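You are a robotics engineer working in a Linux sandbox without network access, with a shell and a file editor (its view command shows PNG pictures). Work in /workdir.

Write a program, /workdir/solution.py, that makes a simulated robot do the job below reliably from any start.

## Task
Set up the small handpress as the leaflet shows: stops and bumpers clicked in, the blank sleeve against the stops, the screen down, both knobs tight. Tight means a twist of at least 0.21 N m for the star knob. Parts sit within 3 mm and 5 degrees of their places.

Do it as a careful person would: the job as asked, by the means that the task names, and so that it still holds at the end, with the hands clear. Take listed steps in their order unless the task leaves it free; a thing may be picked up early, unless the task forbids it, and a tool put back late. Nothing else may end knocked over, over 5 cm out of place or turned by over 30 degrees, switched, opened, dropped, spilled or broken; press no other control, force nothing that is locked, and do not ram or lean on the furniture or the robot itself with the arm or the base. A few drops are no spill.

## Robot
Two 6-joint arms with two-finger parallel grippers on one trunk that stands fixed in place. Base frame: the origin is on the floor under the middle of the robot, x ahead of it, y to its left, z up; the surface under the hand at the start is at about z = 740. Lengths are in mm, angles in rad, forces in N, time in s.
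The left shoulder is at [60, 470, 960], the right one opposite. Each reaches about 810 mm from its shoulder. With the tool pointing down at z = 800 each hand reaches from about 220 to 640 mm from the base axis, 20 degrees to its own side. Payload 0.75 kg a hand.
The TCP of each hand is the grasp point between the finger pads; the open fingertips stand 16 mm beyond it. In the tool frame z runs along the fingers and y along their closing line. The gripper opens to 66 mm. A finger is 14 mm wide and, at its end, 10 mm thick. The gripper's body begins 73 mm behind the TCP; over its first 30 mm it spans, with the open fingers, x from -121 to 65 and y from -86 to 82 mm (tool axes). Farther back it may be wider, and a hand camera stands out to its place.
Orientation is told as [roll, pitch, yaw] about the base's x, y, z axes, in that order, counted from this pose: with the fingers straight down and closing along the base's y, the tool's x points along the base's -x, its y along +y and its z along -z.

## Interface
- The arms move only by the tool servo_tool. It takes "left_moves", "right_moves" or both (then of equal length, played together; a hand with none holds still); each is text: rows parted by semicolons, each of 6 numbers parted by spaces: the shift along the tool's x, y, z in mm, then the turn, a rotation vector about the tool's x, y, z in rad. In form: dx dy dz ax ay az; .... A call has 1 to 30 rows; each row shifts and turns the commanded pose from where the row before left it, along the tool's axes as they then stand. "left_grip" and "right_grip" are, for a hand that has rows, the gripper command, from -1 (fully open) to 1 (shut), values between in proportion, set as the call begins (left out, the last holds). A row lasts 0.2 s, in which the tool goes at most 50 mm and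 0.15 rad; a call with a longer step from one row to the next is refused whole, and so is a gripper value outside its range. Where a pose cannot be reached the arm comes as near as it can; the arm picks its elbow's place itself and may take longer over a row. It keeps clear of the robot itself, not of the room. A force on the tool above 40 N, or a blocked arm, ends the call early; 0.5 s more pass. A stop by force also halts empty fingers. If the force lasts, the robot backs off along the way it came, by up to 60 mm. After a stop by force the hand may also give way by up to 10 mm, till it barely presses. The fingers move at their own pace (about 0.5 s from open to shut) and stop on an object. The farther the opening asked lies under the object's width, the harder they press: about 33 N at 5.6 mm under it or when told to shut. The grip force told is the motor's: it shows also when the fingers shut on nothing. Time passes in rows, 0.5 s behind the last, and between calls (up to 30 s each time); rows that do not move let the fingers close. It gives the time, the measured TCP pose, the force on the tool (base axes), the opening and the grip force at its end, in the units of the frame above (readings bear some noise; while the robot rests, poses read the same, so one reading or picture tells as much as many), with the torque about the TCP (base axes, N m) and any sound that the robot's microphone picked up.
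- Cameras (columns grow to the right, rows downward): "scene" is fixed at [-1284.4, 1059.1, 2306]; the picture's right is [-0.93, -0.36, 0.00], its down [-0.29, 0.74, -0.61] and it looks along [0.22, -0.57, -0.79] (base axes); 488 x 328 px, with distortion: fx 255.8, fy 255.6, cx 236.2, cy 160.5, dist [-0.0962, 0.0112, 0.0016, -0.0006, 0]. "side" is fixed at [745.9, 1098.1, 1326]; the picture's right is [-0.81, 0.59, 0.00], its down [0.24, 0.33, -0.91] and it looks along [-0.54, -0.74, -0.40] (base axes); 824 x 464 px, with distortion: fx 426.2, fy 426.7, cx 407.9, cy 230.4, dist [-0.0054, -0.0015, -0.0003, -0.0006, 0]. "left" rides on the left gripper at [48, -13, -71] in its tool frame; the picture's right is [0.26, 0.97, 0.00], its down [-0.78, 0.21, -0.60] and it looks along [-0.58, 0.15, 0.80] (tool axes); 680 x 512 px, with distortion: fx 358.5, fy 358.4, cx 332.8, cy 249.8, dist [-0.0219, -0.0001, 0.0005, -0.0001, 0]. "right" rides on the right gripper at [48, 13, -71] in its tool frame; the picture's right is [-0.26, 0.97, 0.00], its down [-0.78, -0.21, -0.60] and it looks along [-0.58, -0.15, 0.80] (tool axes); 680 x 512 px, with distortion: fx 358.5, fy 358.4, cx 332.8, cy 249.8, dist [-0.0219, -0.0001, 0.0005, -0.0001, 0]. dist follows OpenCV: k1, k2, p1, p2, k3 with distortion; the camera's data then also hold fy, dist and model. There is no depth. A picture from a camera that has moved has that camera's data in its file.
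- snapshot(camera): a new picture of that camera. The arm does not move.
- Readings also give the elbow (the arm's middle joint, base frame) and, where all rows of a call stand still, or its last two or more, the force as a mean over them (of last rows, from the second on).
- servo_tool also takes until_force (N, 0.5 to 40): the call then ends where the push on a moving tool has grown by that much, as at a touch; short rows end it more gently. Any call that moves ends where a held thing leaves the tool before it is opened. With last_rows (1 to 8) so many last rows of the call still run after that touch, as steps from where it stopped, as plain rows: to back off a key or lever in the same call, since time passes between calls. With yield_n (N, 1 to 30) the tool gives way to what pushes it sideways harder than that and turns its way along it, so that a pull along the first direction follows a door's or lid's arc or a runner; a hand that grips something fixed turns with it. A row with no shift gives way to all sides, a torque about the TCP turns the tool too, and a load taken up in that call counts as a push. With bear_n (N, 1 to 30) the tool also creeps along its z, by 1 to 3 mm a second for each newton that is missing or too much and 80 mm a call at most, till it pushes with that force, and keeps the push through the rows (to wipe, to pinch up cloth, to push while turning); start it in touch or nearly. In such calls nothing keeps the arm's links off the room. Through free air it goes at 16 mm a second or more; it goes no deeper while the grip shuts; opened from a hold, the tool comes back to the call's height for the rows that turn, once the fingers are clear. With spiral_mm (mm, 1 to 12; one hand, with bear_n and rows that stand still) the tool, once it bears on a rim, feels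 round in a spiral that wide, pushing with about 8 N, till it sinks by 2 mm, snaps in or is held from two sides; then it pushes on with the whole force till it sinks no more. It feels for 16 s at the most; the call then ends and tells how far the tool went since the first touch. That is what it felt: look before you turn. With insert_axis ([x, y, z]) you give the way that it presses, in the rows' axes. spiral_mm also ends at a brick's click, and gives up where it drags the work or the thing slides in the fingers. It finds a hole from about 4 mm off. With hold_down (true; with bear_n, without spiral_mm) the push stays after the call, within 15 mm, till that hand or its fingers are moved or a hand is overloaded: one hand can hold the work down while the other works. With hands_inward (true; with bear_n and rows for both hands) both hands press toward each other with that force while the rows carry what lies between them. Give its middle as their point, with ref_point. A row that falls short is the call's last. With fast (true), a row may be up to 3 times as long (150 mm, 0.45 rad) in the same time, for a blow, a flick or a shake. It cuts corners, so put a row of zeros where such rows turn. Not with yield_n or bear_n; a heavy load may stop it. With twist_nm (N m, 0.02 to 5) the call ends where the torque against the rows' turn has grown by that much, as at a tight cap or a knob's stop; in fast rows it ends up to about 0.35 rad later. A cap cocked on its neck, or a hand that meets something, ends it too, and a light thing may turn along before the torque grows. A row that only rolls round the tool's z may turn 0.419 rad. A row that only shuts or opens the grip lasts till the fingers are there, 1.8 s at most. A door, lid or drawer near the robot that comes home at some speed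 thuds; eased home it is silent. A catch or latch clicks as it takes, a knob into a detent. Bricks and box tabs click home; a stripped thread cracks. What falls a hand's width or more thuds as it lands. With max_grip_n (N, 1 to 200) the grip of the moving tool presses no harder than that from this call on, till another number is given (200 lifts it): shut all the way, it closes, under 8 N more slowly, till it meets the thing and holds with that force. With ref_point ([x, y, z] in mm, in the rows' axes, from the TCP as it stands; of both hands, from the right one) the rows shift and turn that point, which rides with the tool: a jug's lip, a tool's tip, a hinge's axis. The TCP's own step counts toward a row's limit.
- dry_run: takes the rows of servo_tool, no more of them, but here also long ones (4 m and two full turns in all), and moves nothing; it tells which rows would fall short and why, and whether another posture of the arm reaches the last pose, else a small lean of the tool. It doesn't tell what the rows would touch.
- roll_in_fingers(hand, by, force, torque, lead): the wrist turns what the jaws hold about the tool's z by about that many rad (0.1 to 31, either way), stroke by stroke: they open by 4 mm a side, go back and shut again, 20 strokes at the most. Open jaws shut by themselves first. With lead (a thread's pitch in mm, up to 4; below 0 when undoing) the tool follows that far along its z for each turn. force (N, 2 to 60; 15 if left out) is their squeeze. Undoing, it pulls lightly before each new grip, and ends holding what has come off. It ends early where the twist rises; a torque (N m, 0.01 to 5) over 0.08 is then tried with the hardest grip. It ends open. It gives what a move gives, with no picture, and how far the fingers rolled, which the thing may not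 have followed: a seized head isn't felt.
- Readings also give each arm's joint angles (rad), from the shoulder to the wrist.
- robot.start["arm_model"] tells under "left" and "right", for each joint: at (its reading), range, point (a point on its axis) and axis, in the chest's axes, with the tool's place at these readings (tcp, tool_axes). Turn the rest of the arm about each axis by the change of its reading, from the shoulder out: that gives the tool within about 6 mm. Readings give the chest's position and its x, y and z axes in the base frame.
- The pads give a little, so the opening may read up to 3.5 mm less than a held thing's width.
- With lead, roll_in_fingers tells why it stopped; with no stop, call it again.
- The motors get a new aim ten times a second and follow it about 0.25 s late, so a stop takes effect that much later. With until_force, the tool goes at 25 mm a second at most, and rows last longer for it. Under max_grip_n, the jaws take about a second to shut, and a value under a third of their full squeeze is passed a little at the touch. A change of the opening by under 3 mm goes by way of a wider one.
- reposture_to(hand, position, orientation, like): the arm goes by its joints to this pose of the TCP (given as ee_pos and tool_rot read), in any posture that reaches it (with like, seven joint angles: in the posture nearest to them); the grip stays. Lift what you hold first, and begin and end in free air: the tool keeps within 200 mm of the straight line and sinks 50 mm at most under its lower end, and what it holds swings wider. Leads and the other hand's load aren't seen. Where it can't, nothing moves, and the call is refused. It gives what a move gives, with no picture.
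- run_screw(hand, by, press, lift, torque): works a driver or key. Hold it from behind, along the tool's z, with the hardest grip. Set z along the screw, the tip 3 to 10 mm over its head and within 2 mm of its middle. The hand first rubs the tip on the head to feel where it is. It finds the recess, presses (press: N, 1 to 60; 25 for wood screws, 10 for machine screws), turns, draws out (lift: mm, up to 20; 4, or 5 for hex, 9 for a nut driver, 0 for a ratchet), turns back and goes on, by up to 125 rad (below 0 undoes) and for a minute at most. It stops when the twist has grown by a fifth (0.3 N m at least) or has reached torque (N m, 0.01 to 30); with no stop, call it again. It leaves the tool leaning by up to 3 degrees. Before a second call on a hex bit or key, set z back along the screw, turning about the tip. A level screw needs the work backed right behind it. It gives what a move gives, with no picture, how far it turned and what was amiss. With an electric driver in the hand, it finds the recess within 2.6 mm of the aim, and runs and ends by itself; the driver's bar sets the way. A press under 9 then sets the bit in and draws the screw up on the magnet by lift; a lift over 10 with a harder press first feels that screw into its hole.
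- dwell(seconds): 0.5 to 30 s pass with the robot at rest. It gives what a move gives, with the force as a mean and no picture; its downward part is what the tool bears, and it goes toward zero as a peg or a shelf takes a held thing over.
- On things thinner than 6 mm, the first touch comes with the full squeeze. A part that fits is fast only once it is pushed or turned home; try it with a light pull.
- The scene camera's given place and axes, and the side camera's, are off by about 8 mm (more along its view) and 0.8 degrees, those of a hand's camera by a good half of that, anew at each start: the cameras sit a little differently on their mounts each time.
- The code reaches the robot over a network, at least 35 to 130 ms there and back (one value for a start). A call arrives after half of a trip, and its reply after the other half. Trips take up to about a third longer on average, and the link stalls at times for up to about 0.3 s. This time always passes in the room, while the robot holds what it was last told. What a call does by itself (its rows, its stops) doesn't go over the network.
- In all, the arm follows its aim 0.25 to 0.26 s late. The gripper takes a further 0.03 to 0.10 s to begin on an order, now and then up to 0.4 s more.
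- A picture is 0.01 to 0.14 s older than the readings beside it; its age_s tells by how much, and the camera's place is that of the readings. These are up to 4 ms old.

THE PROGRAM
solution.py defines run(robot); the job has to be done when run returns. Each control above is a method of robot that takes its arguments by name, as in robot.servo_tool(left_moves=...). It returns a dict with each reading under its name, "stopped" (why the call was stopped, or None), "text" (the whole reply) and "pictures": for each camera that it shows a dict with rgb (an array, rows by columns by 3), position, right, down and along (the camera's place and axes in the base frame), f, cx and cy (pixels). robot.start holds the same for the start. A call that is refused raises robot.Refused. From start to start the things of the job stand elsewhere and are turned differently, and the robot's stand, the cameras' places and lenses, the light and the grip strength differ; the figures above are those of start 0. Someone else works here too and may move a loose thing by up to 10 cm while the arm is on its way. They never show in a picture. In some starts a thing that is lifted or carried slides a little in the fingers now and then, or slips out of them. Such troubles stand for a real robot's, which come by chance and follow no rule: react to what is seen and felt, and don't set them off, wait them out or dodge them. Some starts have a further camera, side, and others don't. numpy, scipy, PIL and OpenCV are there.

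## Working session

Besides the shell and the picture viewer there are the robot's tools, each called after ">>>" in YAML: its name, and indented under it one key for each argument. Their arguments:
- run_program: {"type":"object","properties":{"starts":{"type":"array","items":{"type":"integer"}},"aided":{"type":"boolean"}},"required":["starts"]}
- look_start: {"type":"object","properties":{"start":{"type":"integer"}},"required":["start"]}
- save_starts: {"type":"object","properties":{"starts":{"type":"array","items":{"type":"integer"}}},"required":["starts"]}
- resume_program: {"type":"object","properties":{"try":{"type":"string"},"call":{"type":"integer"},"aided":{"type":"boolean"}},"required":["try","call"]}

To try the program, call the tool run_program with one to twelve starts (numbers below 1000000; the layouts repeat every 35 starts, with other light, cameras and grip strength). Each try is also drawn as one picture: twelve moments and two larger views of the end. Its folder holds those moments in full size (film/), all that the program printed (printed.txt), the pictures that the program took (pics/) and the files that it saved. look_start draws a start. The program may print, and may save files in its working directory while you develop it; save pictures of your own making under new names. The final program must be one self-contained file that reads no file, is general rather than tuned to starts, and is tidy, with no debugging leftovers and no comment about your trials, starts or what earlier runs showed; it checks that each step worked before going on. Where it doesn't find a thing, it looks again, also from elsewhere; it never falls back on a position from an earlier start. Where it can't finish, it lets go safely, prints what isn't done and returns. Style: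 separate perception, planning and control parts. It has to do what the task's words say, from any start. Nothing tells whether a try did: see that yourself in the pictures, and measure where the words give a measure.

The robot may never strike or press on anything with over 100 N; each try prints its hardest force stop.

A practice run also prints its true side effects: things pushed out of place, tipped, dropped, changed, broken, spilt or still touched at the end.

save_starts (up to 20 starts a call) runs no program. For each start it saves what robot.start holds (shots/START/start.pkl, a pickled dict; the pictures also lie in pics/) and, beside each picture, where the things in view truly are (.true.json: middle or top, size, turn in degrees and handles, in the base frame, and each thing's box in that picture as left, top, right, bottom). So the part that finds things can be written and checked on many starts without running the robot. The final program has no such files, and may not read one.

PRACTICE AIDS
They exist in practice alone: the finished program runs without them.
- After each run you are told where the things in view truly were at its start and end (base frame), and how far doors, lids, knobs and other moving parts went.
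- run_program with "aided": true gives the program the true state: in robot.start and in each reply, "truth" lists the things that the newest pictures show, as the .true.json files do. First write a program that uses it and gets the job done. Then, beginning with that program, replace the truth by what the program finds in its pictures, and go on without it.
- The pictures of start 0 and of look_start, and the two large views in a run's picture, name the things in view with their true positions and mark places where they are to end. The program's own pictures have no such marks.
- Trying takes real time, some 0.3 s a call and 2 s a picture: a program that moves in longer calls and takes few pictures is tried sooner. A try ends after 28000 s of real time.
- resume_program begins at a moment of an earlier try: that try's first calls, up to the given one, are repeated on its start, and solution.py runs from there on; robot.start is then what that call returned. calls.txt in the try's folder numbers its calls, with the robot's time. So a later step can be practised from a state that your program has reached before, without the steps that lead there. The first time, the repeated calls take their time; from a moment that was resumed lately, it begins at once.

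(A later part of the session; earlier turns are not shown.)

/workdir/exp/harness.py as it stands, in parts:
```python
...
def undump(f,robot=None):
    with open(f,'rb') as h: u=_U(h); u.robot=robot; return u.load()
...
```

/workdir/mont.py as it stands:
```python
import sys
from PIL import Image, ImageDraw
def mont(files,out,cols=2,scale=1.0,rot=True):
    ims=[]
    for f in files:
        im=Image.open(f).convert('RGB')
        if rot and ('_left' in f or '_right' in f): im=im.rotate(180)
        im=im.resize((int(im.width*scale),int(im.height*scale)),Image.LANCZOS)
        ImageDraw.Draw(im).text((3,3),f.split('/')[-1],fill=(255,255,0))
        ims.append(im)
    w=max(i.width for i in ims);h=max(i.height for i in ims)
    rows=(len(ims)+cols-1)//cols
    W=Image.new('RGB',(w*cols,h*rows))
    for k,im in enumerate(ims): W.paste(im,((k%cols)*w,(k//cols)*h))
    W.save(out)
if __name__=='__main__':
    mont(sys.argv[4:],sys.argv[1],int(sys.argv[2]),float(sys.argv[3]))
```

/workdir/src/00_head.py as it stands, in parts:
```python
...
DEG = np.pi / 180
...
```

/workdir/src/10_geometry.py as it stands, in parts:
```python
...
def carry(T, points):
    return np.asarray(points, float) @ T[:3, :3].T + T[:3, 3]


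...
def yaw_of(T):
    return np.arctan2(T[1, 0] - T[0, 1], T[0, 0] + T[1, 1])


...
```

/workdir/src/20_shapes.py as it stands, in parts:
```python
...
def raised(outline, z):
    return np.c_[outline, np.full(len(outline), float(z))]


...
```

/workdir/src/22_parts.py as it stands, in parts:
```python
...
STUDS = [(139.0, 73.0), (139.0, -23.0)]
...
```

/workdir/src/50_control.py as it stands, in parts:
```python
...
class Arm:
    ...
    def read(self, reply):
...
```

```bash
cd /workdir && cat src/54_hands.py src/56_fitting.py src/60_job.py
```

```text
# ----------------------------------------------------------------------------
# Control: taking things and letting them go
# ----------------------------------------------------------------------------

class Hands:
    """Takes, carries and leaves things, guided by the hands' cameras."""

    def __init__(self, rig, mover, scene):
        self.rig, self.mover, self.scene = rig, mover, scene

    def observe(self, arm, spot, distance=240, elevation=55, swing=0):
        """Take a picture of a spot; None if the camera cannot get there. Angles are in degrees."""
        T = plan_view(arm, spot, distance, elevation * DEG, swing * DEG, self.mover.ground(), self.rig.other(arm).tool)
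        if T is None:
            return None
        self.mover.travel(arm, T, FULL_OPENING, rest=1)
        return self.rig.look(arm)

    def reach_for(self, thing, hold):
        """Bring the open fingers round a thing, looking at it on the way. Returns their grasp on it."""
        arm, mover, grasp = hold.arm, self.mover, hold.grasp.on_twin(inverse(thing.pose) @ hold.pose)
        mover.park(self.rig.other(arm))
        mover.travel(arm, mover.hover(arm, hold.tool, 75, hold.opening), hold.opening, rest=1)
        views, before = [self.rig.look(arm)], thing.pose
        self.scene.refit_resting(thing, views)
        mover.line(arm, arm.eye.tool(mover.above(arm, thing.pose @ grasp.tool, 25)), 20, rest=1)
        views.append(self.rig.look(arm))
        score = self.scene.refit_resting(thing, views)
        log("  reach", thing.kind.name, arm.name, "tilt %.0f" % (grasp.tilt / DEG), hold.opening, twist_between(before, thing.pose) * [1, 1, 1, 57, 57, 57], "%.2f" % score)
        T = thing.pose @ grasp.tool
        low = mover.ground(thing).headroom(carry(T, finger_points(hold.opening)))
        T = shifted(T, np.clip(0.6 - low, 0, 1.5) * Z)
        mover.line(arm, shifted(T, 10 * Z))
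        self.rig.settle(arm, shifted(T, 10 * Z), tolerance=1.5, tries=2)
        mover.line(arm, T, 6)
        self.rig.settle(arm, T, tolerance=1.0, tries=3)
        return grasp

    def close_on(self, arm, thing, grasp):
        """Shut the fingers on a thing, which they centre and square between them."""
        self.mover.grip(arm, 0, thing.kind.squeeze)
        if not -5 - 8 * grasp.rough < arm.opening - grasp.width < 2.5 + 5 * grasp.rough:
            raise Failure(f"the fingers missed the {thing.kind.name}")
        G = inverse(arm.tool) @ thing.pose
        G = shifted(G, -Y * carry(G, carry(grasp.tool, FINGERTIP))[1])
        if not grasp.rough:
            G = turned(G, np.cross(G[:3, :3] @ grasp.tool[:3, 1], Y), FINGERTIP)
        arm.held, arm.grasp, arm.style = thing, G, grasp

    def pick(self, thing, hold):
        arm = hold.arm
        self.close_on(arm, thing, self.reach_for(thing, hold))
        self.mover.rise(arm, 30, 8, rest=1)
        self.inspect(arm, self.rig.look(arm))

    def inspect(self, arm, view):
        """Find in the hand's own picture how it holds its thing."""
        G, score = fit_in_hand(arm.held.kind, arm.grasp, view, arm.style.rough)
        log("  inhand", twist_between(arm.grasp, G) * [1, 1, 1, 57, 57, 57], "%.2f" % score, "open", arm.opening)
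        arm.grasp, arm.held.pose = G, arm.tool @ G

    def release(self, arm, opening, height=35):
        self.mover.grip(arm, opening)
        arm.held = None
        self.mover.rise(arm, height)

    def set_down(self, hold):
        """Put the held thing down on a stage."""
        arm, mover = hold.arm, self.mover
        thing, local = arm.held, inverse(self.scene.bed.pose) @ hold.pose
        mover.travel(arm, shifted(hold.pose, 25 * Z) @ inverse(arm.grasp), rest=1)
        self.aim(arm)
        goal = self.scene.bed.pose @ local
        T, point = goal @ inverse(arm.grasp), arm.grasp[:3, 3]
        mover.line(arm, mover.swung(arm, T, point, 8))
        self.rig.settle(arm, mover.swung(arm, T, point, 6), point, tolerance=1.0, tries=3)
        mover.lower(arm, point, thing.place[2] - goal[2, 3], 1.5, wiggle=0)
        log("  set", twist_between(goal, thing.pose) * [1, 1, 1, 57, 57, 57])
        self.release(arm, hold.opening)
        thing.pose = level(*thing.place[:2], goal[2, 3], yaw_of(thing.pose))

    def aim(self, arm):
        """Find the held thing and the bed in one picture, so that the errors of the camera's pose cancel."""
        view = self.rig.look(arm)
        self.inspect(arm, view)
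        before = self.scene.bed.pose
        score = self.scene.refit_bed([view])
        log("  bed", twist_between(before, self.scene.bed.pose) * [1, 1, 1, 57, 57, 57], "%.2f" % score)
        return view

    def hand_over(self, giver, hold):
        """Pass a thing that is held from below to the other hand."""
        thing, taker, mover = giver.held, hold.arm, self.mover
        meeting, twin = plan_meeting(giver, taker, thing.kind, hold.grasp)
        mover.travel(giver, meeting @ inverse(giver.grasp), rest=1)
        self.inspect(giver, self.rig.look(giver))
        opening = min(hold.grasp.width + 20, FULL_OPENING)

        def goal(back):
            return thing.pose @ twin @ hold.grasp.tool @ pose(-back * Z)

        mover.travel(taker, goal(110), opening)
        views = []
        for back in (60, 22):
            mover.line(taker, goal(back), 20, rest=1)
            views.append(self.rig.look(taker))
            before = thing.pose
            score = self.scene.refit(thing, views, (3, 3, 3, 0.04, 0.04, 0.04))
            giver.grasp = inverse(giver.tool) @ thing.pose
            log("  meet", twist_between(before, thing.pose) * [1, 1, 1, 57, 57, 57], "%.2f" % score)
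        mover.line(taker, goal(8), 6)
        self.rig.settle(taker, goal(8), tolerance=1.2, tries=3)
        mover.line(taker, goal(0), 4)
        self.rig.settle(taker, goal(0), tolerance=0.8, tries=3)
        self.close_on(taker, thing, hold.grasp.on_twin(twin))
        giver.held = None
        mover.grip(giver, giver.opening + 8)
        mover.line(giver, giver.tool @ pose(-25 * Z), 6)
        mover.line(giver, giver.tool @ pose(-85 * Z), 30)
        mover.park(giver)
        self.inspect(taker, self.rig.look(taker))

    def touch(self, spot, force):
        """Press on a spot with the shut fingertips. Returns the arm, and how high over the spot they stay."""
        mover = self.mover
        arm, T = plan_touch(self.rig.arms, spot, mover.ground())
        mover.park(self.rig.other(arm))
        mover.travel(arm, mover.swung(arm, T, FINGERTIP, 22), 0)
        mover.line(arm, mover.swung(arm, T, FINGERTIP, 8))
        self.rig.settle(arm, mover.swung(arm, T, FINGERTIP, 6), tolerance=1.2, tries=3)
        mover.lower(arm, FINGERTIP, arm.tool[2, 3] - T[2, 3], force, wiggle=0)
        return arm, arm.tool[2, 3] - T[2, 3]


# ----------------------------------------------------------------------------
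# Control: fitting each part to the press
# ----------------------------------------------------------------------------

class Fitter:
    """Fits the thing that a hand holds to its seat, and checks that it sits."""

    def __init__(self, rig, mover, scene, hands):
        self.rig, self.mover, self.scene, self.hands = rig, mover, scene, hands

    def fit(self, hold):
        ways = {PLATEN: self.platen, STOP: self.peg, BUMPER: self.peg, SLEEVE: self.sleeve, SCREEN: self.screen,
                JAW: self.jaw, KNOB: self.knob, SQUEEGEE: self.squeegee}
        ways[hold.arm.held.kind](hold.arm, hold, inverse(self.scene.bed.pose) @ hold.pose)

    def tool_for(self, arm, local, height=0.0):
        """The tool's pose that brings the held thing a height over a pose in the bed's frame."""
        return self.scene.bed.pose @ shifted(local, height * Z) @ inverse(arm.grasp)

    def approach(self, arm, local, height):
        self.mover.park(self.rig.other(arm))
        self.mover.travel(arm, arm.eye.tool(self.mover.above(arm, self.tool_for(arm, local), height)), rest=1)
        return self.hands.aim(arm)

    def insert(self, arm, local, height, tip, depth, force, capture):
        """Feel for the way in with a point of the held thing, which first touches a height over its seat."""
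        T, point = self.tool_for(arm, local, height), carry(arm.grasp, tip)
        sight = unit(carry(T, point) - (arm.tool @ arm.eye.mount)[:3, 3])
        self.mover.line(arm, self.mover.swung(arm, T, point, 6))
        if not self.mover.seek(arm, T, point, sight, depth, force, capture, 12):
            raise Failure(f"the {arm.held.kind.name} does not go in")

    def sink(self, arm, local, height, force):
        """Lower the held thing straight to a height over its seat. Returns how high over the seat it stays."""
        point, goal = arm.grasp[:3, 3], (self.scene.bed.pose @ local)[2, 3]
        start, way = arm.tool, max(arm.held.place[2] - goal - height, 0.0)
        poses = [shifted(start, -drop * Z) for drop in np.linspace(0, way, int(way / 4) + 2)[1:]]
        self.mover.bear(arm, poses, -0.3 * force * Z, point)
        for _ in range(3):
            left = arm.held.place[2] - goal - height
            if left < 0.7 or self.mover.lower(arm, point, min(left, 3.0), force) < 0.3:
                break
        return arm.held.place[2] - goal

    def platen(self, arm, hold, local):
        """Dip one corner into the recess, lead it into the recess's corner, and lay the platen down from there."""
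        mover, thing = self.mover, arm.held
        self.approach(arm, local, 32)
        bed = self.scene.bed.pose
        end = -np.sign(bed[0, 0])
        side = np.sign((arm.chain.shoulder - thing.place) @ bed[:3, 1])
        corner = local[:3, 3] + (126 * end, 25 * side, 0)

        def lying(pitch, roll, off_end, off_side, height):
            T = turned(local, (-side * roll * DEG, end * pitch * DEG, 0), corner)
            return self.tool_for(arm, shifted(T, (-end * off_end, -side * off_side, 0)), height)

        def lead(a, b, count, force):
            poses = [lying(*values) for values in np.linspace(a, b, count + 1)[1:]]
            mover.bear(arm, poses, bed[:3, :3] @ (np.array(force) * (end, side, -1)), FINGERTIP)
            log("   lead", b, twist_between(bed @ local, thing.pose) * [1, 1, 1, 57, 57, 57], arm.force)

        mover.line(arm, lying(2, 8, 6, 4, 15), 8)
        self.rig.settle(arm, lying(2, 8, 6, 4, 13), tolerance=1.2, lever=120, tries=3)
        lead((2, 8, 6, 4, 13), (2, 8, 6, 4, 4.5), 3, (0, 0, 0))
        self.rig.settle(arm, lying(2, 8, 6, 4, 4.5), tolerance=1.2, lever=120, tries=2)
        lead((2, 8, 6, 4, 4.5), (2, 8, -2, 4, 4.5), 3, (2.5, 0, 0))
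        lead((2, 8, -2, 4, 4.5), (0, 8, -2, 4, 4), 3, (2.5, 0, 0))
        lead((0, 8, -2, 4, 4), (0, 8, -1, -2, 4), 3, (1.5, 2.5, 0))
        lead((0, 8, -1, -2, 4), (0, 0, -1, -1, 2), 5, (1, 2, 1))
        lead((0, 0, -1, -1, 2), (0, 0, 0, 0, 0), 2, (0, 0, 5))
        mover.lower(arm, FINGERTIP, 0, 7)
        left = thing.place[2] - (bed @ local)[2, 3]
        log("   platen left", left, twist_between(bed @ local, thing.pose) * [1, 1, 1, 57, 57, 57])
        if left > 2.5:
            raise Failure("the platen does not go into the recess")
        self.hands.release(arm, hold.opening)

    def peg(self, arm, hold, local):
        """Feel the stem into its hole, let go, and press the head till it clicks."""
        thing, bed = arm.held, self.scene.bed
        self.approach(arm, local, 30)
        self.rig.sounds.clear()
        self.insert(arm, local, STEM, -STEM * Z, 3.5, 2.5, 1.2)
        self.sink(arm, local, 1.0, 2.0)
        self.hands.release(arm, hold.opening, 25)
        thing.pose = bed.pose @ local
        top = thing.place + thing.shape.corners()[:, 2].max() * Z
        for force in (12, 18):
            if any("snap" in sound for sound in self.rig.sounds):
                break
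            arm, left = self.hands.touch(top, force)
            log("   press", force, left, self.rig.sounds)
            self.mover.rise(arm, 25)
        if not any("snap" in sound for sound in self.rig.sounds):
            raise Failure(f"the {thing.kind.name} does not click in")

    def sleeve(self, arm, hold, local):
        """Lay the sleeve just short of the stops, and slide it against them under the fingertips."""
        mover, thing, away = self.mover, arm.held, np.array([4.0, -3.0, 0])
        self.approach(arm, shifted(local, away), 30)
        T = self.tool_for(arm, shifted(local, away))
        T = shifted(T, -mover.ground().headroom(carry(T, finger_points(arm.opening))) * Z)
        mover.line(arm, mover.swung(arm, T, FINGERTIP, 8))
        self.rig.settle(arm, mover.swung(arm, T, FINGERTIP, 6), tolerance=1.2, lever=120, tries=3)
        mover.lower(arm, FINGERTIP, arm.tool[2, 3] - T[2, 3], 0.5, wiggle=0)
        self.hands.release(arm, hold.opening)
        thing.pose = self.scene.bed.pose @ shifted(local, away)
        for attempt in range(4):
            views = [self.hands.observe(arm, carry(self.scene.bed.pose, (-40, 25, 0)), 240, 70)]
            self.scene.refit_bed(views)
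            score = self.scene.refit(thing, views, (4, 4, 0.5, 0.003, 0.003, 0.03))
            miss = twist_between(inverse(self.scene.bed.pose) @ thing.pose, local)
            log("   sleeve", miss * [1, 1, 1, 57, 57, 57], "%.2f" % score)
            if np.abs(miss[:2]).max() + 60 * abs(miss[5]) < 1.2:
                return
            arm, _ = self.hands.touch(thing.place + 3 * Z, 3)
            way = self.scene.bed.pose[:3, :3] @ np.r_[miss[:2] + (-2.5, 2.5), 0]
            start = arm.tool
            mover.bear(arm, [shifted(start, share * way) for share in (0.3, 0.6, 1, 1)], 2.5 * unit(way) - 3 * Z, FINGERTIP)
            log("   slid", (arm.tool[:3, 3] - start[:3, 3]) @ self.scene.bed.pose[:3, :3])
            mover.rise(arm, 25)
            thing.pose = blend(thing.pose, self.scene.bed.pose @ local, 0.7)
        raise Failure("the sleeve does not lie against the stops")

    def screen(self, arm, hold, local):
        """Thread the screen's two holes on the studs; the other hand's camera watches that end."""
        thing, other, height = arm.held, self.rig.other(arm), STUD_TOP - local[2, 3]
        self.approach(arm, local, height + 19)
        watch = self.hands.observe(other, carry(self.scene.bed.pose, (130, 25, 40)), 230, 35)
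        self.mover.line(arm, self.tool_for(arm, local, height + 10), rest=1)
        views = [self.rig.look(arm)] + ([self.rig.look(other)] if watch else [])
        score = self.scene.refit(thing, views, (2, 2, 2, 0.03, 0.03, 0.02), (8, 6, 4, 2, 2))
        log("   screen", twist_between(arm.tool @ arm.grasp, thing.pose) * [1, 1, 1, 57, 57, 57], "%.2f" % score)
        arm.grasp = inverse(arm.tool) @ thing.pose
        self.scene.refit_bed(views)
        self.insert(arm, local, height, (144, 0, 0), 5.0, 1.5, 1.0)
        left = self.sink(arm, local, 0.0, 2.0)
        log("   screen left", left, twist_between(self.scene.bed.pose @ local, thing.pose) * [1, 1, 1, 57, 57, 57])
        self.hands.release(arm, hold.opening)

    def jaw(self, arm, hold, local):
        height = STUD_TOP - local[2, 3]
        self.approach(arm, local, height + 17)
        self.insert(arm, local, height, 0 * Z, 4.5, 4.0, 1.0)
        left = self.sink(arm, local, 0.5, 2.0)
        log("   jaw left", left, twist_between(self.scene.bed.pose @ local, arm.held.pose) * [1, 1, 1, 57, 57, 57])
        self.hands.release(arm, hold.opening)

    def squeegee(self, arm, hold, local):
        self.approach(arm, local, 34)
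        self.insert(arm, local, 12, 0 * Z, 5.0, 2.0, 1.0)
        left = self.sink(arm, local, 0.0, 2.0)
        log("   squeegee left", left)
        self.hands.release(arm, hold.opening)

    def knob(self, arm, hold, local):
        """Set the knob on its stud, start the thread with a first turn, then run it down and tighten it."""
        thing, height = arm.held, STUD_TOP + 0.5 - local[2, 3]
        self.approach(arm, local, height + 14)
        self.insert(arm, local, height, 0 * Z, 0.9, 3.0, 1.0)
        start, point = arm.tool, arm.grasp[:3, 3]
        axis = carry(start, point)
        for part in np.array_split(np.linspace(0, hold.arc, int(hold.arc / 0.09) + 2)[1:], 3):
            self.mover.bear(arm, [turned(start, -angle * Z, axis) for angle in part], -3 * Z, point)
        log("   first turn", hold.arc / DEG, twist_between(self.scene.bed.pose @ local, thing.pose) * [1, 1, 1, 57, 57, 57])
        self.mover.grip(arm, 44)
        arm.held = None
        thing.pose = level(*thing.place, 0)
        self.run_down(arm, thing, local)

    def run_down(self, arm, thing, local):
        """Turn a knob clockwise, stroke by stroke, till it is tight."""
        mover, rig, ground = self.mover, self.rig, self.mover.ground(thing)
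        lowest = (self.scene.bed.pose @ local)[2, 3]
        seat = level(*thing.place[:2], lowest)
        hold = Access([arm], grasps_for(KNOB), KNOB.twins(seat, 72), ground).for_turning().cheapest()
        grasp, first, centre = hold.grasp.tool, yaw_of(hold.pose), thing.place.copy()
        log("   strokes", hold.grasp.tilt / DEG, hold.arc / DEG)

        def at(angle):
            return level(*centre, first - angle) @ grasp

        def now():
            return wrap(first - yaw_of(arm.tool @ inverse(grasp)) - 1.0) + 1.0

        def arc(end, step):
            return [mover.joints(arm, at(a)) for a in np.linspace(now(), end, int(abs(end - now()) / step) + 2)[1:]]

        def follow_pads():
            across = unit(arm.tool[:3, 1] * [1, 1, 0])
            centre[:] += 0.5 * across * (((arm.tool @ inverse(grasp))[:3, 3] - centre) @ across)

        def stroke(begin, end, opening, step, twist):
            mover.run(arm, arc(begin, 0.135), rest=1)
            mover.grip(arm, opening)
            if abs(arm.opening - 30.5) > 3:
                mover.grip(arm, 44)
                raise Failure("the knob is not on its stud")
            follow_pads()
            stopped = rig.send({arm: arm.aims(arc(end, step))}, twist_nm=twist)
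            follow_pads()
            turn = now() - begin
            mover.grip(arm, 44)
            centre[2] = max(centre[2] - turn / (2 * np.pi), lowest)
            log("   stroke %.0f" % (turn / DEG), centre, stopped or "")
            return turn, bool(stopped)

        mover.line(arm, at(now()), 6)
        total = 0.0
        while total < 9 * 2 * np.pi:
            turn, stopped = stroke(0.0, hold.arc, 28, 0.135, 0.12)
            total += max(turn, 0.3)
            if stopped:
                begin = max(hold.arc / 2 - 0.5, 0.0)
                if stroke(begin, min(begin + 1.0, hold.arc), 0, 0.02, 0.4)[1]:
                    mover.rise(arm, 35)
                    return
        raise Failure("the knob does not get tight")


# ----------------------------------------------------------------------------
# The job
# ----------------------------------------------------------------------------

class Job:
    """Goes through the leaflet's steps."""

    STUD_REACH = 665.0      # how far from a shoulder a knob is easy to turn
    LEEWAY = 46.0           # how far a board may end from where it stood

    def __init__(self, robot):
        self.rig, self.scene = Rig(robot), Scene()
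        self.mover = Mover(self.rig, self.scene.things)
        self.hands = Hands(self.rig, self.mover, self.scene)
        self.fitter = Fitter(self.rig, self.mover, self.scene, self.hands)
        self.homes = {}

    def pull_bed(self):
        """Draw the bed nearer where its studs lie too far away, as far as there is room for that."""
        bed, mover = self.scene.bed, self.mover
        home = self.homes.setdefault(bed, bed.place.copy())
        ground = mover.ground(*[thing for thing in self.scene.things if thing is bed or thing.seat is not None])
        front = carry(bed.pose, np.linspace((-180 * np.sign(bed.pose[0, 0]), -120, -24), (-180 * np.sign(bed.pose[0, 0]), 120, -24), 120))
        studs, way = carry(bed.pose, raised(STUDS, 0)), 0.0
        shoulders = np.array([arm.chain.shoulder for arm in self.rig.arms])
        while (np.linalg.norm((studs[:, None] - shoulders - way * X)[..., :2], axis=2).min(1).max() > self.STUD_REACH
               and np.linalg.norm(bed.place - way * X - home) < self.LEEWAY - 1
               and ground.headroom(front - (way + 10) * X) > 0):
            way += 1
        arm, T = plan_hook(self.rig.arms, bed.pose, mover.ground())
        if way < 8 or arm is None:
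            return
        mover.park(self.rig.other(arm))
        mover.travel(arm, shifted(T, 20 * Z), 0)
        self.rig.settle(arm, shifted(T, 20 * Z), tolerance=2)
        mover.line(arm, T)
        came = mover.drag(arm, -(way + 3) * X)
        mover.line(arm, shifted(arm.tool, 3 * X))
        mover.rise(arm, 30)
        self.scene.move_bed(shifted(bed.pose, (came[0] + 4) * X))
        before = bed.pose
        views = [self.hands.observe(arm, carry(bed.pose, spot), 230, 60, swing) for spot, swing in (((-60, 0, 0), -20), ((60, 25, 0), 15))]
        score = self.scene.refit_bed([view for view in views if view], 8)
        log("pulled", way, came, twist_between(before, bed.pose) * [1, 1, 1, 57, 57, 57], "%.2f" % score, bed.place - home)

    def slide_tray(self, shift):
        """Draw the tray along by one of its blocks, with all that lies on it."""
        tray, mover = self.scene.all(TRAY)[0], self.mover
        self.homes.setdefault(tray, tray.place.copy())
        hold = Access(self.rig.arms, grasps_for(TRAY), [tray.pose], mover.ground(tray)).cheapest()
        if hold is None:
            raise Failure("the tray cannot be grasped")
        arm = hold.arm
        self.hands.reach_for(tray, hold)
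        mover.grip(arm, 0)
        riders = [thing for thing in self.scene.things if thing is not tray and thing.seat is None
                  and np.all(np.abs(carry(inverse(tray.pose), thing.place)[:2]) < (170, 128))]
        came = mover.drag(arm, shift) * [1, 1, 0]
        self.hands.release(arm, hold.opening)
        for thing in (tray, *riders):
            thing.pose = shifted(thing.pose, came)
        log("tray", shift, came)

    def choose(self, kind, seat, detour):
        """The loose thing of a kind that is easiest to bring to a seat, and the first leg of its way."""
        things = [arm.held for arm in self.rig.arms if arm.held] or self.scene.loose(kind)
        legs = [plan_leg(self.rig.arms, thing, self.scene.bed.pose, seat, self.mover.ground(thing), detour)
                for thing in things]
        return min(zip(things, legs), key=lambda pair: pair[1].cost)

    def fetch(self, kind, seat):
        """Get a thing into a hand so that it can be fitted to a seat. Returns the hold for that."""
        detour = 2.0
        for _ in range(12):
            thing, leg = self.choose(kind, seat, detour)
            holder = next((arm for arm in self.rig.arms if arm.held), None)
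            log("leg", kind.name, thing.place, "%.1f" % leg.cost, "held" if holder else "", "staged" * leg.staged, "t %.0f" % self.rig.reply["t"])
            if not np.isfinite(leg.cost):
                if holder:
                    raise Failure(f"there is no place for the {kind.name} as it is held")
                self.slide_tray(-self.LEEWAY * X)
            elif holder is None:
                self.hands.pick(thing, leg.take)
            elif leg.leave.arm is not holder:
                self.hands.hand_over(holder, leg.leave)
            elif leg.staged:
                self.hands.set_down(leg.leave)
                detour += 3
            else:
                return leg.leave
        raise Failure(f"the {kind.name} cannot be grasped so that it fits")

    def step(self, kind, seat):
        if kind in (PLATEN, SLEEVE):
            self.pull_bed()
        hold = self.fetch(kind, seat)
        thing = hold.arm.held
        self.fitter.fit(hold)
        self.scene.settle(thing, seat)
```

```bash
cd /workdir && cat exp/harness.py exp/lab.py exp/a.py exp/dev.py build.sh lg.sh; tail -5 solution.py
```

```text
import pickle, sys, types, time, traceback
np.set_printoptions(precision=2,suppress=True,linewidth=200)
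class _P(pickle.Pickler):
    def persistent_id(s,o):
        if isinstance(o,_Proxy): return 'robot'
        if isinstance(o,type) and globals().get(o.__name__) is o and o.__module__==Failure.__module__: return 'g:'+o.__name__
        if isinstance(o,Kind): return 'g:'+[k for k,v in globals().items() if v is o and k.isupper()][0]
    def reducer_override(s,o):
        if type(o).__module__==Failure.__module__ and not isinstance(o,(type,types.FunctionType,BaseException,tuple)):
            return (object.__new__,(type(o),),o.__dict__)
        return NotImplemented
class _U(pickle.Unpickler):
    robot=None
    def persistent_load(s,k): return s.robot if k=='robot' else globals()[k[2:]]
def dump(o,f):
    with open(f,'wb') as h: _P(h).dump(o)
def undump(f,robot=None):
    with open(f,'rb') as h: u=_U(h); u.robot=robot; return u.load()
class _Proxy:
    def __init__(s,robot): s._r=robot; s.n=0; s.start=robot.start; s.Refused=robot.Refused; s.truth={}; s.t=0; s.note(robot.start)
    def note(s,r):
        s.t=r.get('t',s.t)
        if r.get('truth'):
            s.last=r['truth']
            for t in r['truth']: s.truth[(t['name'],tuple(t['centre']))]=t
    def __getattr__(s,k):
        def f(**a):
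            s.n+=1; r=getattr(s._r,k)(**a); s.note(r); return r
        return f
_LOG=[None]
def log(*a):
    if _LOG[0] is None: _LOG[0]=open('log.txt','w')
    print(*a,file=_LOG[0],flush=True)
SURVEY = [(0.68, 0.3, 1.39, 0.41, 1.45, 0.61), (0.68, 0.35, 1.57, 0.39, 0.89, 1.43),
          (-0.05, 0.51, 1.22, 0.62, 1.43, 1.24), (-0.33, 0.66, 0.98, 0.58, 1.94, 0.81),
          (0.14, 0.52, 1.08, 0.33, 1.93, 0.36), (-0.38, 0.34, 1.42, 0.09, 1.87, -0.72),
          (0.22, 0.11, 1.76, -0.51, 1.48, -1.45), (0.8, 0.25, 1.65, -0.63, 0.85, -1.57),
          (0.68, 0.6, 0.99, -0.58, 1.71, -0.51), (0.35, -0.1, 1.95, -0.3, 1.35, 0.2)]
def survey(rig):
    views=[]
    for q in np.array(SURVEY):
        rig.follow({arm: rig.sweep(arm, q) for arm in rig.arms}, rest=2)
        views += [rig.look(arm) for arm in rig.arms]
    return views
def truth_pose(t):
    c=np.array(t['centre']); R=rot(Z*t.get('yaw',0)*DEG); n=t['name']
    if n=='press bed': return BED,level(c[0],c[1],770,(t['yaw']+90)*DEG)
    if n=='glass platen': return PLATEN,level(c[0],c[1],c[2]-4.2,(t['yaw']+90)*DEG)
    if n=='sleeve screen': return SCREEN,level(c[0],c[1],c[2]-10,(t['yaw']+90)*DEG)
    if n=='screen board': return BOARD,level(c[0],c[1],748,(t['yaw']+90)*DEG)
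    if n=='blank sleeve': return SLEEVE,level(c[0],c[1],c[2]-1.2,t['yaw']*DEG)
    if n=='small squeegee': return SQUEEGEE,level(c[0],c[1],c[2]-36.3,t['yaw']*DEG)
    if n=='star knob': return KNOB,level(c[0],c[1],c[2]-11.2,t['yaw']*DEG)
    if n=='clamp jaw': return JAW,pose(c,R@rot(Z*90*DEG)@rot(-Y*t['tilt']*DEG))@pose((-3.2,0,0))
    if n in('register stop','screen bumper'): return (STOP if n[0]=='r' else BUMPER),pose(c,R@rot(X*t['tilt']*DEG))@pose((0,0,1.9 if n[0]=='r' else 1))
    return None,None

def truth_things(truth):
    out=[]
    for t in truth:
        k,T=truth_pose(t)
        if t['name']=='fittings board': k,T=TRAY,level(*t['centre'][:2],748,(t['yaw']+90)*DEG)
        if k is not None and not any(o.kind is k and gap(o.pose,T)<10 for o in out): out.append(Thing(k,T))
    return out
_TR=[None]
def _traced(send):
    def f(rig,aims,*a,**k):
        q0={arm:arm.q for arm in aims}; r=send(rig,aims,*a,**k)
        if _TR[0] is None: _TR[0]=open('trace.txt','w')
        for arm in aims:
            g=lambda v:' '.join('%6.1f'%x for x in v*1e3)
            print(getattr(rig.robot,'n',0),arm.name[0],'%2d'%len(aims[arm]),'q',' '.join('%5.2f'%x for x in arm.q),'| dq',g(arm.q-q0[arm]),'| lag',g(np.array(aims[arm][-1])-arm.q),'| sag',g(arm.sag),'| play',g(arm.play),'|',[l for l in rig.reply['text'].split('\n') if not l.startswith(('right_','chest','left_','t:','left joints','right joints'))],file=_TR[0],flush=True)
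        return r
    return f
Rig.send=_traced(Rig.send)
def aided_job(robot):
    J=Job(robot); rig=J.rig; views=survey(rig); dump((views,list(robot.truth.values())),'survey.pkl'); s=J.scene
    for arm in rig.arms: arm.eye.seat([v for v in views if v.eye is arm.eye])
    B=Bundle(views,755); B.adjust([20,12,8,5,3,2,1,.7,.5,.5]); log('cal',len(B.spots),B.error)
    s.things+=truth_things(robot.truth.values()); s.bed=s.all(BED)[0]; T0=s.bed.pose
    s.bed.pose=fit_shape(BED.shape,T0,views,[6,6,6,.02,.02,.03],reaches=(12,8,6,4,2,2)); W=s.bed.pose@inverse(T0); s.bed_height=s.bed.place[2]; log('W',twist_between(T0,s.bed.pose)*[1,1,1,57,57,57])
    if not s.all(TRAY): s.things.append(Thing(TRAY,s.all(SLEEVE)[0].pose@pose((0,98,-10))))
    for t in s.things:
        if t is not s.bed: t.pose=W@t.pose
    for t in s.things:
        if t is not s.bed: log(t.kind.name,t.place,'%.2f'%s.refit(t,views,[2,2,1,.01,.01,.02],(5,3,2)))
    J.done=0; return J
def ck(J,name): dump(J,name+'.pkl'); log('CHECKPOINT',name,J.rig.robot.n,J.rig.robot.t)
def resume(robot):
    robot=_Proxy(robot); J=undump(CK[0],robot); robot.n=int(CK[1]); return J
def true(J,name): return [(t['centre'],t.get('yaw'),t.get('tilt')) for t in getattr(J.rig.robot,'last',[]) if name in t['name']]
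def steps(J,until=99):
    try:
        while J.done<min(until,len(LEAFLET)):
            ck(J,'s%d'%J.done); J.step(*LEAFLET[J.done]); J.done+=1
        ck(J,'s%d'%J.done)
    except Exception:
        log(traceback.format_exc()[-900:]); print('FAILED at',J.done)
def overlay(scene,v,name):
    im=cv2.resize(v.rgb[:,:,::-1],None,fx=1.5,fy=1.5,interpolation=cv2.INTER_CUBIC)
    for t in scene.things:
        if np.linalg.norm(t.place-v.origin)<450:
            e=Edges(v,t.shape,t.pose,scene.others(t))
            if len(e.index):
                for p,w in zip(e.pixels*1.5+.25,e.support()): cv2.circle(im,(int(round(p[0]*16)),int(round(p[1]*16))),14,(0,255,0) if w>.4 else (255,0,255),-1,cv2.LINE_AA,4)
    cv2.imwrite(name,im[::-1,::-1])
_N=[0]
def _drawn(refit):
    def f(s,thing,views,*a,**k):
        r=refit(s,thing,views,*a,**k)
        if len(views)<3: _N[0]+=1; overlay(s,views[-1],'o%03d_%s.jpg'%(_N[0],thing.kind.name))
        return r
    return f
Scene.refit=_drawn(Scene.refit)
def run(robot):
    J=resume(robot) if CK else aided_job(_Proxy(robot))
    steps(J)
import sys,pickle,glob
import numpy as np
for _f in sorted(glob.glob('/workdir/src/*.py'))+['/workdir/exp/harness.py','/workdir/exp/lab.py']: exec(compile(open(_f).read(),_f,'exec'))
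#!/bin/bash
cd /workdir
if [ -z "$1" ]; then cat src/*.py > solution.py; else cat src/*.py exp/harness.py exp/lab.py > solution.py; echo "CK=$(python3 -c "import sys;print(repr(sys.argv[1:]))" "${@:2}")" >> solution.py; cat $1 >> solution.py; fi
python3 -m py_compile solution.py && rm -rf __pycache__
for d in "$@"; do echo == $d; grep -v "^[a-z]* \[.*\] 0\.[0-9]*$" runs/$d/log.txt | grep -v '^    [a-zA-Z^~ ]' | sed 's/  */ /g; s/\[ /[/g; s/ \]/]/g; s/File ".*", //' | cut -c1-${W:-170}; done
Scene.refit=_drawn(Scene.refit)
CK=['/workdir/runs/041_start5/s10.pkl', '409']
def run(robot):
    J=resume(robot) if CK else aided_job(_Proxy(robot))
    steps(J)
```

>>> resume_program:
  try: "041_start5"
  call: 409
  aided: true

```text
start 5: the program ran to its end; ended at 1022 s after 240 calls; force stops 0; side effects: sp knob0 is still touched; picture: runs/042_start5/film.png
truly, at the start (base frame, mm): press bed middle [472.0, 0.0, 761.0], turned -90.0 degrees; glass platen middle [441.0, 213.0, 762.0], turned -95.0 degrees; blank sleeve middle [462.0, -407.0, 759.0], turned 0.0 degrees; sleeve screen middle [497.0, 380.0, 768.0], turned -114.0 degrees; clamp jaw middle [415.0, -262.0, 752.0], turned -148.0 degrees; clamp jaw middle [488.0, -476.0, 744.0], turned -91.0 degrees; small squeegee middle [587.0, -295.0, 787.0], turned -90.0 degrees; register stop middle [324.0, -161.0, 746.0], turned 156.0 degrees; register stop middle [408.0, -161.0, 746.0], turned -16.0 degrees; register stop middle [432.0, -205.0, 760.0], turned -90.0 degrees; screen bumper middle [476.0, -154.0, 747.0], turned -50.0 degrees; screen bumper middle [532.0, -205.0, 761.0], turned -90.0 degrees; star knob middle [355.0, -230.0, 759.0], turned 75.0 degrees; star knob middle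 [358.0, -349.0, 759.0], turned 57.0 degrees; fittings board middle [462.0, -310.0, 754.0], turned -90.0 degrees; screen hinge middle [614.0, 25.0, 775.0], turned to -0.0 degrees (shut 0.0, open 65.0)
truly, at the end (base frame, mm): press bed middle [422.0, 2.0, 761.0], turned -91.0 degrees; glass platen middle [412.0, 28.0, 765.0], turned -91.0 degrees; blank sleeve middle [412.0, 28.0, 771.0], turned 179.0 degrees; sleeve screen middle [417.0, 28.0, 786.0], turned -91.0 degrees; clamp jaw middle [565.0, 74.0, 796.0], turned -90.0 degrees; clamp jaw middle [564.0, -23.0, 796.0], turned -91.0 degrees; small squeegee middle [587.0, -295.0, 787.0], turned -90.0 degrees; star knob middle [559.0, -25.0, 823.0], turned -112.0 degrees; star knob middle [562.0, 73.0, 816.0], turned 41.0 degrees; screen hinge middle [565.0, 25.0, 775.0], turned to -0.0 degrees (shut 0.0, open 65.0); leaflet middle [809.0, 15.0, 873.0], turned -85.0 degrees; fittings board middle [462.0, -310.0, 754.0], turned -90.0 degrees; screen board middle [450.0, 309.0, 749.0], turned -95.0 degrees; green t-shirt middle [498.0, 638.0, 766.0]
truly, parts that move: screen hinge turns from 0 (shut) to 65 (open) degrees: -0 at the start, -0 to -0 on the way, -0 at the end
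FAILED at 11
```

```bash
cd /workdir && bash lg.sh 042_start5; ls runs/042_start5 | head -50
```

```text
== 042_start5
CHECKPOINT s10 409 573.9
leg knob [352.05 -349.82 747.43] 4.4 staged t 573
 reach knob right tilt -10 61.5 [-0.36 -0.52 -0.04 -0.02 -0. -0.38] 0.64
 inhand [-0.62 -0.14 -0.38 0.12 -0.27 -0.43] 0.70 open 30.5
leg knob [355.12 -350.31 781.75] 4.2 held staged t 591
 inhand [-0.05 -0.08 -0.09 0.05 -0.11 -0.04] 0.70 open 30.5
 bed [0.54 0.64 0.03 0.02 0.05 -0.55] 0.79
 set [0.8 0.52 0.29 -0.08 -0.22 -0.03]
leg knob [263.6 -31.65 796.07] 2.1 t 602
 reach knob left tilt 40 61.5 [-0.08 0.3 0.02 0.02 0.06 0.47] 0.65
 inhand [-0.5 0.14 -0.24 0.09 -0.26 0.08] 0.53 open 30.1
leg knob [262.63 -28.04 822.49] 1.4 held t 618
 inhand [-0.04 0.08 -0.02 -0.01 0.03 0.1] 0.55 open 30.1
 bed [-0.65 -0.23 -0.2 0.02 -0.01 0.03] 0.19
 tap 0 4 [-1. 2.75] [-1.91 2.71] [-1.62 2.6 0.92] [-1.69 2.7 0.95]
 tap 1 2 [-0.75 -0.5] [-1.58 0.48] [-2.03 0.64 1.02] [-1.84 0.57 0.97]
 tap 2 1 [-0.5 -0.5] [-1.15 -0.93] [-0.94 -2.3 0.94] [0.17 -3.05 1.19]
 tap 3 1 [-0.5 -0.5] [-1.9 0.19] [-1.28 -2.54 1.48] [0.82 -5.1 1.18]
 tap 4 1 [-0.5 -0.5] [-2.35 0.47] [-2.09 -0.79 1.16] [-1.29 -1.38 1.17]
 tap 5 2 [-0.25 -0.25] [-0.9 0.23] [-0.08 -2.22 1.1] [1.7 -4.1 1.03]
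 tap 6 1 [-0.25 -0.25] [-1.38 1.16] [-0.95 -0.13 0.95] [-0.23 -0.91 1.31]
 tap 7 4 [-0.5 0.25] [-2.13 2.12] [-2.95 1.38 1.35] [-2.84 1.27 1.19]
 tap 8 1 [-0.5 0.25] [-1.74 1.62] [-2.29 1.45 1.21] [-2.34 1.18 1.3]
 tap 9 1 [-0.5 0.25] [-0.9 0.95] [-2.13 0.01 1.1] [-1.92 -0.11 1.03]
 tap 10 1 [-0.25 0.25] [-0.24 0.83] [-0.64 -0.55 0.87] [-0.37 -0.71 0.85]
 tap 11 1 [-0.25 0.5] [0.16 1.85] [0.23 1.34 -0.32]
 first turn 119.99999999999999 [0.35 1.77 7. 1.3 1.58 -119.24]
 strokes 40.0 124.99999999999999
 stroke 125 [557.54 71.63 807.58] 
 stroke 125 [557.62 71.14 807.23] 
 stroke 125 [557.42 71.02 806.88] 
 stroke 125 [557.54 70.92 806.54] 
 stroke 125 [557.59 70.73 806.19] 
 stroke 125 [557.52 70.62 805.84] 
 stroke 125 [557.64 70.53 805.5] 
 stroke 124 [557.66 70.38 805.15] 
 stroke 125 [557.57 70.34 804.8] 
 stroke 125 [557.15 70.49 804.46] 
 stroke 125 [556.62 70.93 804.11] 
 stroke 125 [556.16 71.36 803.83] 
 stroke 125 [555.96 71.77 803.83] 
 stroke 124 [556.16 71.9 803.83] 
 stroke 124 [556.56 71.65 803.83] 
 stroke 124 [556.88 71.4 803.83] 
 stroke 90 [557.34 71.38 803.83] stopped in row 13 (left hand): the torque grew by the amount asked; the commanded pose is now the measured one
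 stroke 2 [557.38 71.59 803.83] stopped in row 4 (left hand): the torque grew by the amount asked; the commanded pose is now the measured one
CHECKPOINT s11 578 912.6
leg knob [350.18 -230.92 747.34] 4.1 t 913
 reach knob right tilt 45 61.5 [-0.3 -1.18 0.12 -0.01 -0.08 0.15] 0.69
 inhand [-0.83 -0.14 -0.46 -0.1 -0.54 0.71] 0.49 open 30.5
leg knob [352.79 -230.75 778.64] 2.8 held t 932
 inhand [0.98 -0.05 -1.8 -0.09 0.16 0.24] 0.53 open 30.5
 bed [0.76 -0.09 -0.02 -0. 0. 0.29] 0.29
 tap 0 2 [-3. -0.25] [-2.1 -0.41] [-1.41 -0.53 0.92] [-1.01 -0.12 1.39]
 tap 1 1 [0. -1.5] [0.34 -2.26] [0.74 -2.79 1.05] [0.98 -2.8 1.06]
 tap 2 4 [0. -1.25] [-1.47 -1.21] [-1.92 -1.63 1.01] [-2.01 -1.71 0.97]
 tap 3 3 [0. -1.25] [-0.91 -0.46] [-0.53 -0.79 1.25] [-0.33 -0.8 1.21]
 tap 4 0 [0. -1.75] [-0.72 -1.16] [0.09 -1.16 1.29] [0.74 -0.6 1.13]
 tap 5 2 [-0.25 -2.] [0.02 -1.49] [1.21 -1.68 1.07] [2.39 -0.58 1.21]
 tap 6 1 [-0.25 -2.] [-1.13 -2.74] [-0.81 -2.52 1.35] [-0.26 -2.43 1.47]
 tap 7 0 [0.5 -1.5] [-0.12 -2.43] [1.14 -2.24 1.51] [2.9 -0.92 1.15]
 tap 8 1 [0.5 -1.5] [-1.6 -1.6] [0.4 -2.09 1.14] [0.54 -2.46 1.18]
 tap 9 1 [-0.75 -1.5] [-2.23 -1.83] [-1.28 -2.2 1.26] [-0.4 -1.69 1.02]
 tap 10 0 [0.25 0.5] [-0.75 -1.96] [-0.76 -2.29 1.13] [0.23 -1.88 1.12]
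 tap 11 1 [0.25 0.5] [-2.05 0.5] [-1.16 0.76 1.02] [-0.73 0.96 0.88]
Traceback (most recent call last):
<run_path>.Failure: the knob does not go in

calls.txt
film
film.png
log.txt
o001_knob.jpg
o002_knob.jpg
o003_bed.jpg
o004_knob.jpg
o005_knob.jpg
o006_bed.jpg
o007_knob.jpg
o008_knob.jpg
o009_bed.jpg
pics
printed.txt
s10.pkl
s11.pkl
solution.py
trace.txt
```

View /workdir/runs/042_start5/film.png

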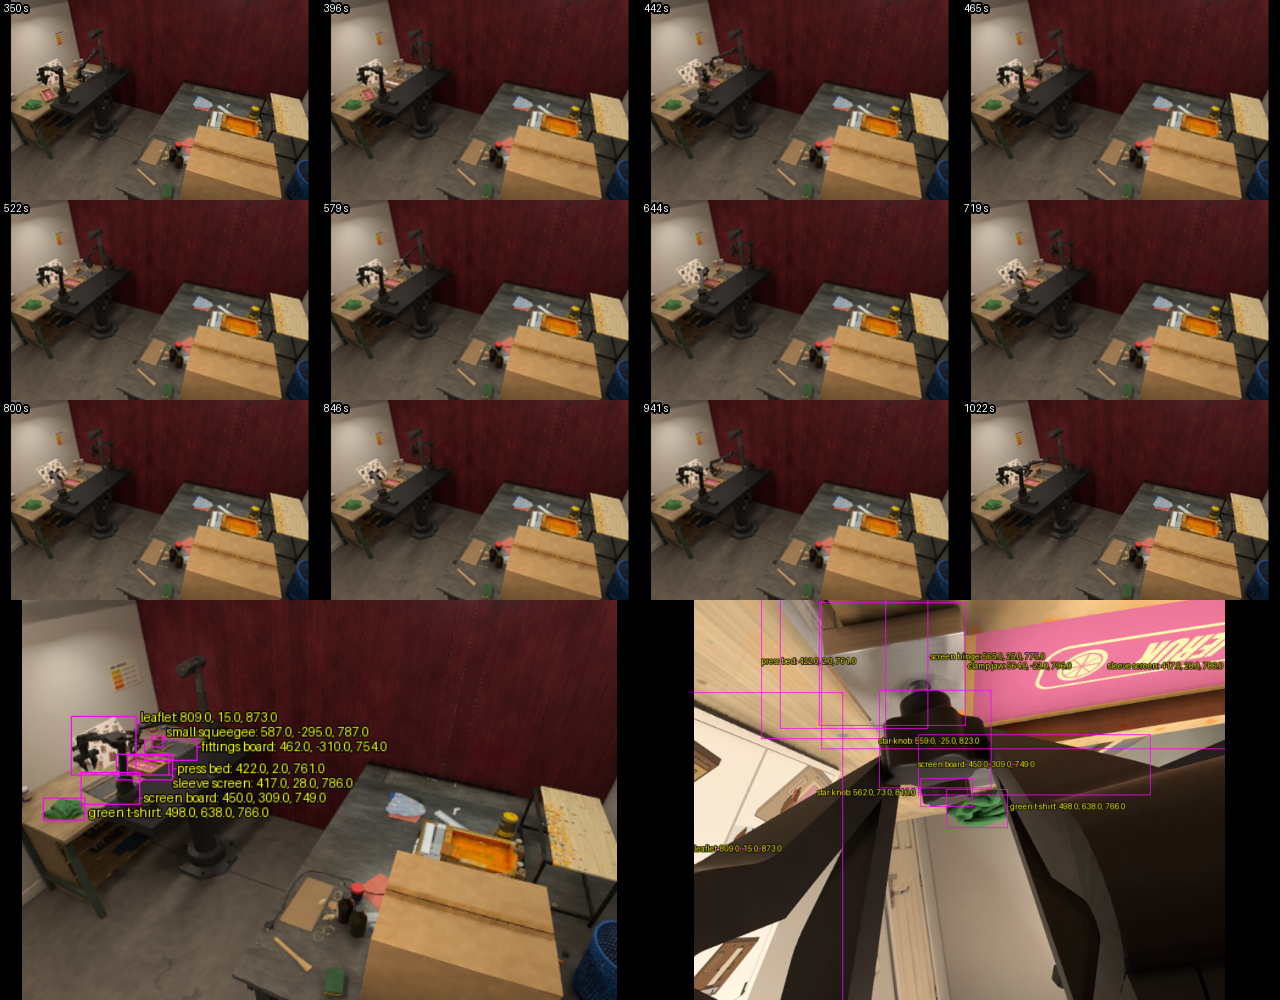

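```bash
cd /workdir && python3 mont.py v/a.png 2 0.75 runs/042_start5/o006_bed.jpg runs/042_start5/o009_bed.jpg && ls runs/042_start5/pics | tail -8
```

```text
641_right.json
641_right.png
643_right.json
643_right.png
653_right.json
653_right.png
657_right.json
657_right.png
```

View /workdir/v/a.png

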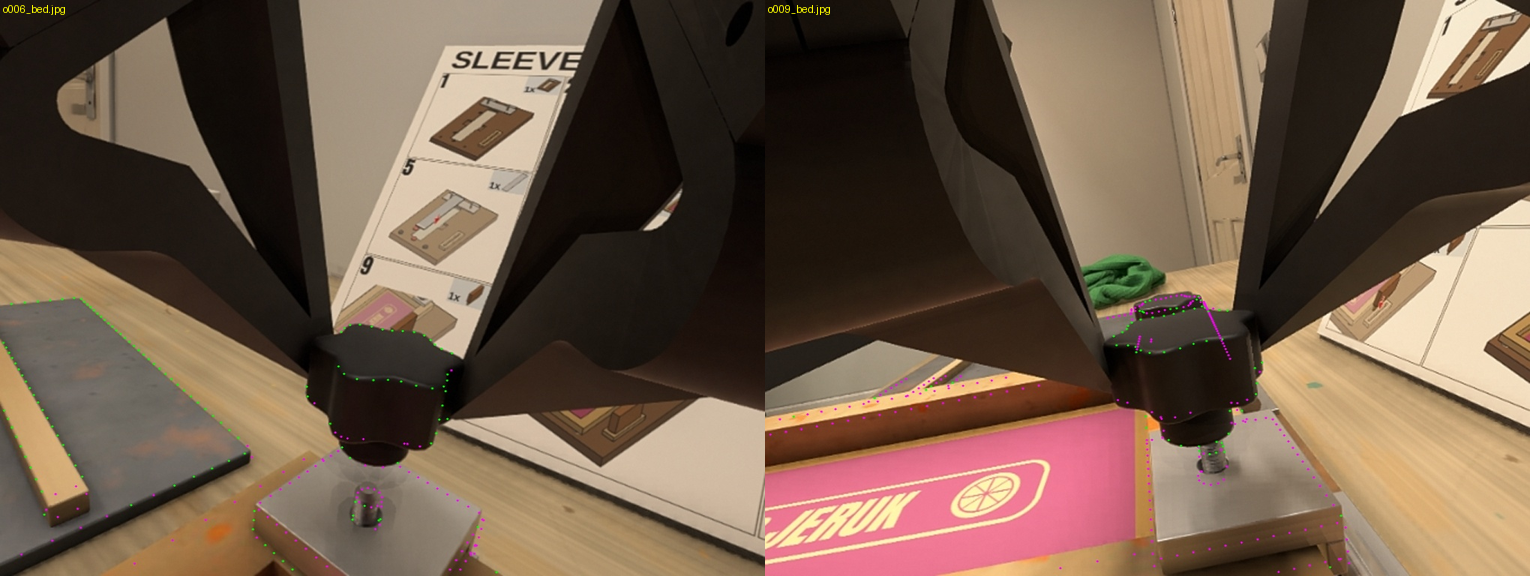

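```bash
cd /workdir && sed -n '500,520p' runs/042_start5/calls.txt | cut -c1-150; cat > exp/q.py <<'E'
exec(open('/workdir/exp/dev.py').read())
for f in ('041_start5/s8','041_start5/s10','042_start5/s11'):
    J=undump('runs/%s.pkl'%f); b=J.scene.bed.pose
    print(f,b[:3,3],yaw_of(b)/DEG,carry(b,raised(STUDS,41)).ravel())
E
python3 exp/q.py; head -3 runs/040_start5/log.txt; grep -h "bed \[" runs/041_start5/log.txt
```

```text
500 705.5 s servo_tool
501 707.8 s servo_tool
502 708.7 s servo_tool
503 709.9 s servo_tool
504 714.1 s servo_tool
505 715.3 s servo_tool
506 719.3 s servo_tool
507 720.3 s servo_tool
508 724.5 s servo_tool
509 725.6 s servo_tool
510 731.6 s servo_tool
511 732.6 s servo_tool
512 736.8 s servo_tool
513 737.9 s servo_tool
514 743.9 s servo_tool
515 744.9 s servo_tool
516 749.1 s servo_tool
517 750.3 s servo_tool
518 754.8 s servo_tool
519 755.8 s servo_tool
520 760.0 s servo_tool
041_start5/s8 [417.71  -0.35 769.88] -1.2634566764117663 [558.29  69.57 810.88 556.17 -26.41 810.88]
041_start5/s10 [417.07  -1.22 770.  ] -0.765235363022586 [557.01  69.95 811.06 555.72 -26.05 811.12]
042_start5/s11 [416.96  -0.81 769.83] -1.2790921764819065 [557.56  69.07 810.83 555.42 -26.91 810.83]
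CHECKPOINT s0 32 29.0
   drag [-3.25  0.65 -1.46] [-4.   -0.26  0.58]
   drag [-3.39  0.68 -1.36] [-7.   -0.53  1.13]
  bed [-0.36 -0.35  0.19  0.01  0.01 -0.29] 0.66
  bed [ 0.    0.   -0.59  0.06  0.07 -0.  ] 0.00
  bed [-0.25  0.26  0.03 -0.   -0.01  0.12] 0.59
  bed [ 0.12  0.47  0.09  0.02 -0.   -0.14] 0.60
  bed [-0.19 -0.87 -0.27 -0.01 -0.   -0.04] 0.81
  bed [-0.32 -0.73  0.27 -0.04 -0.03  0.55] 0.62
  bed [ 0.67  1.26 -0.12  0.03  0.04 -0.52] 0.78
  bed [ 0.57  0.23 -0.03  0.01 -0.   -0.02] 0.35
```

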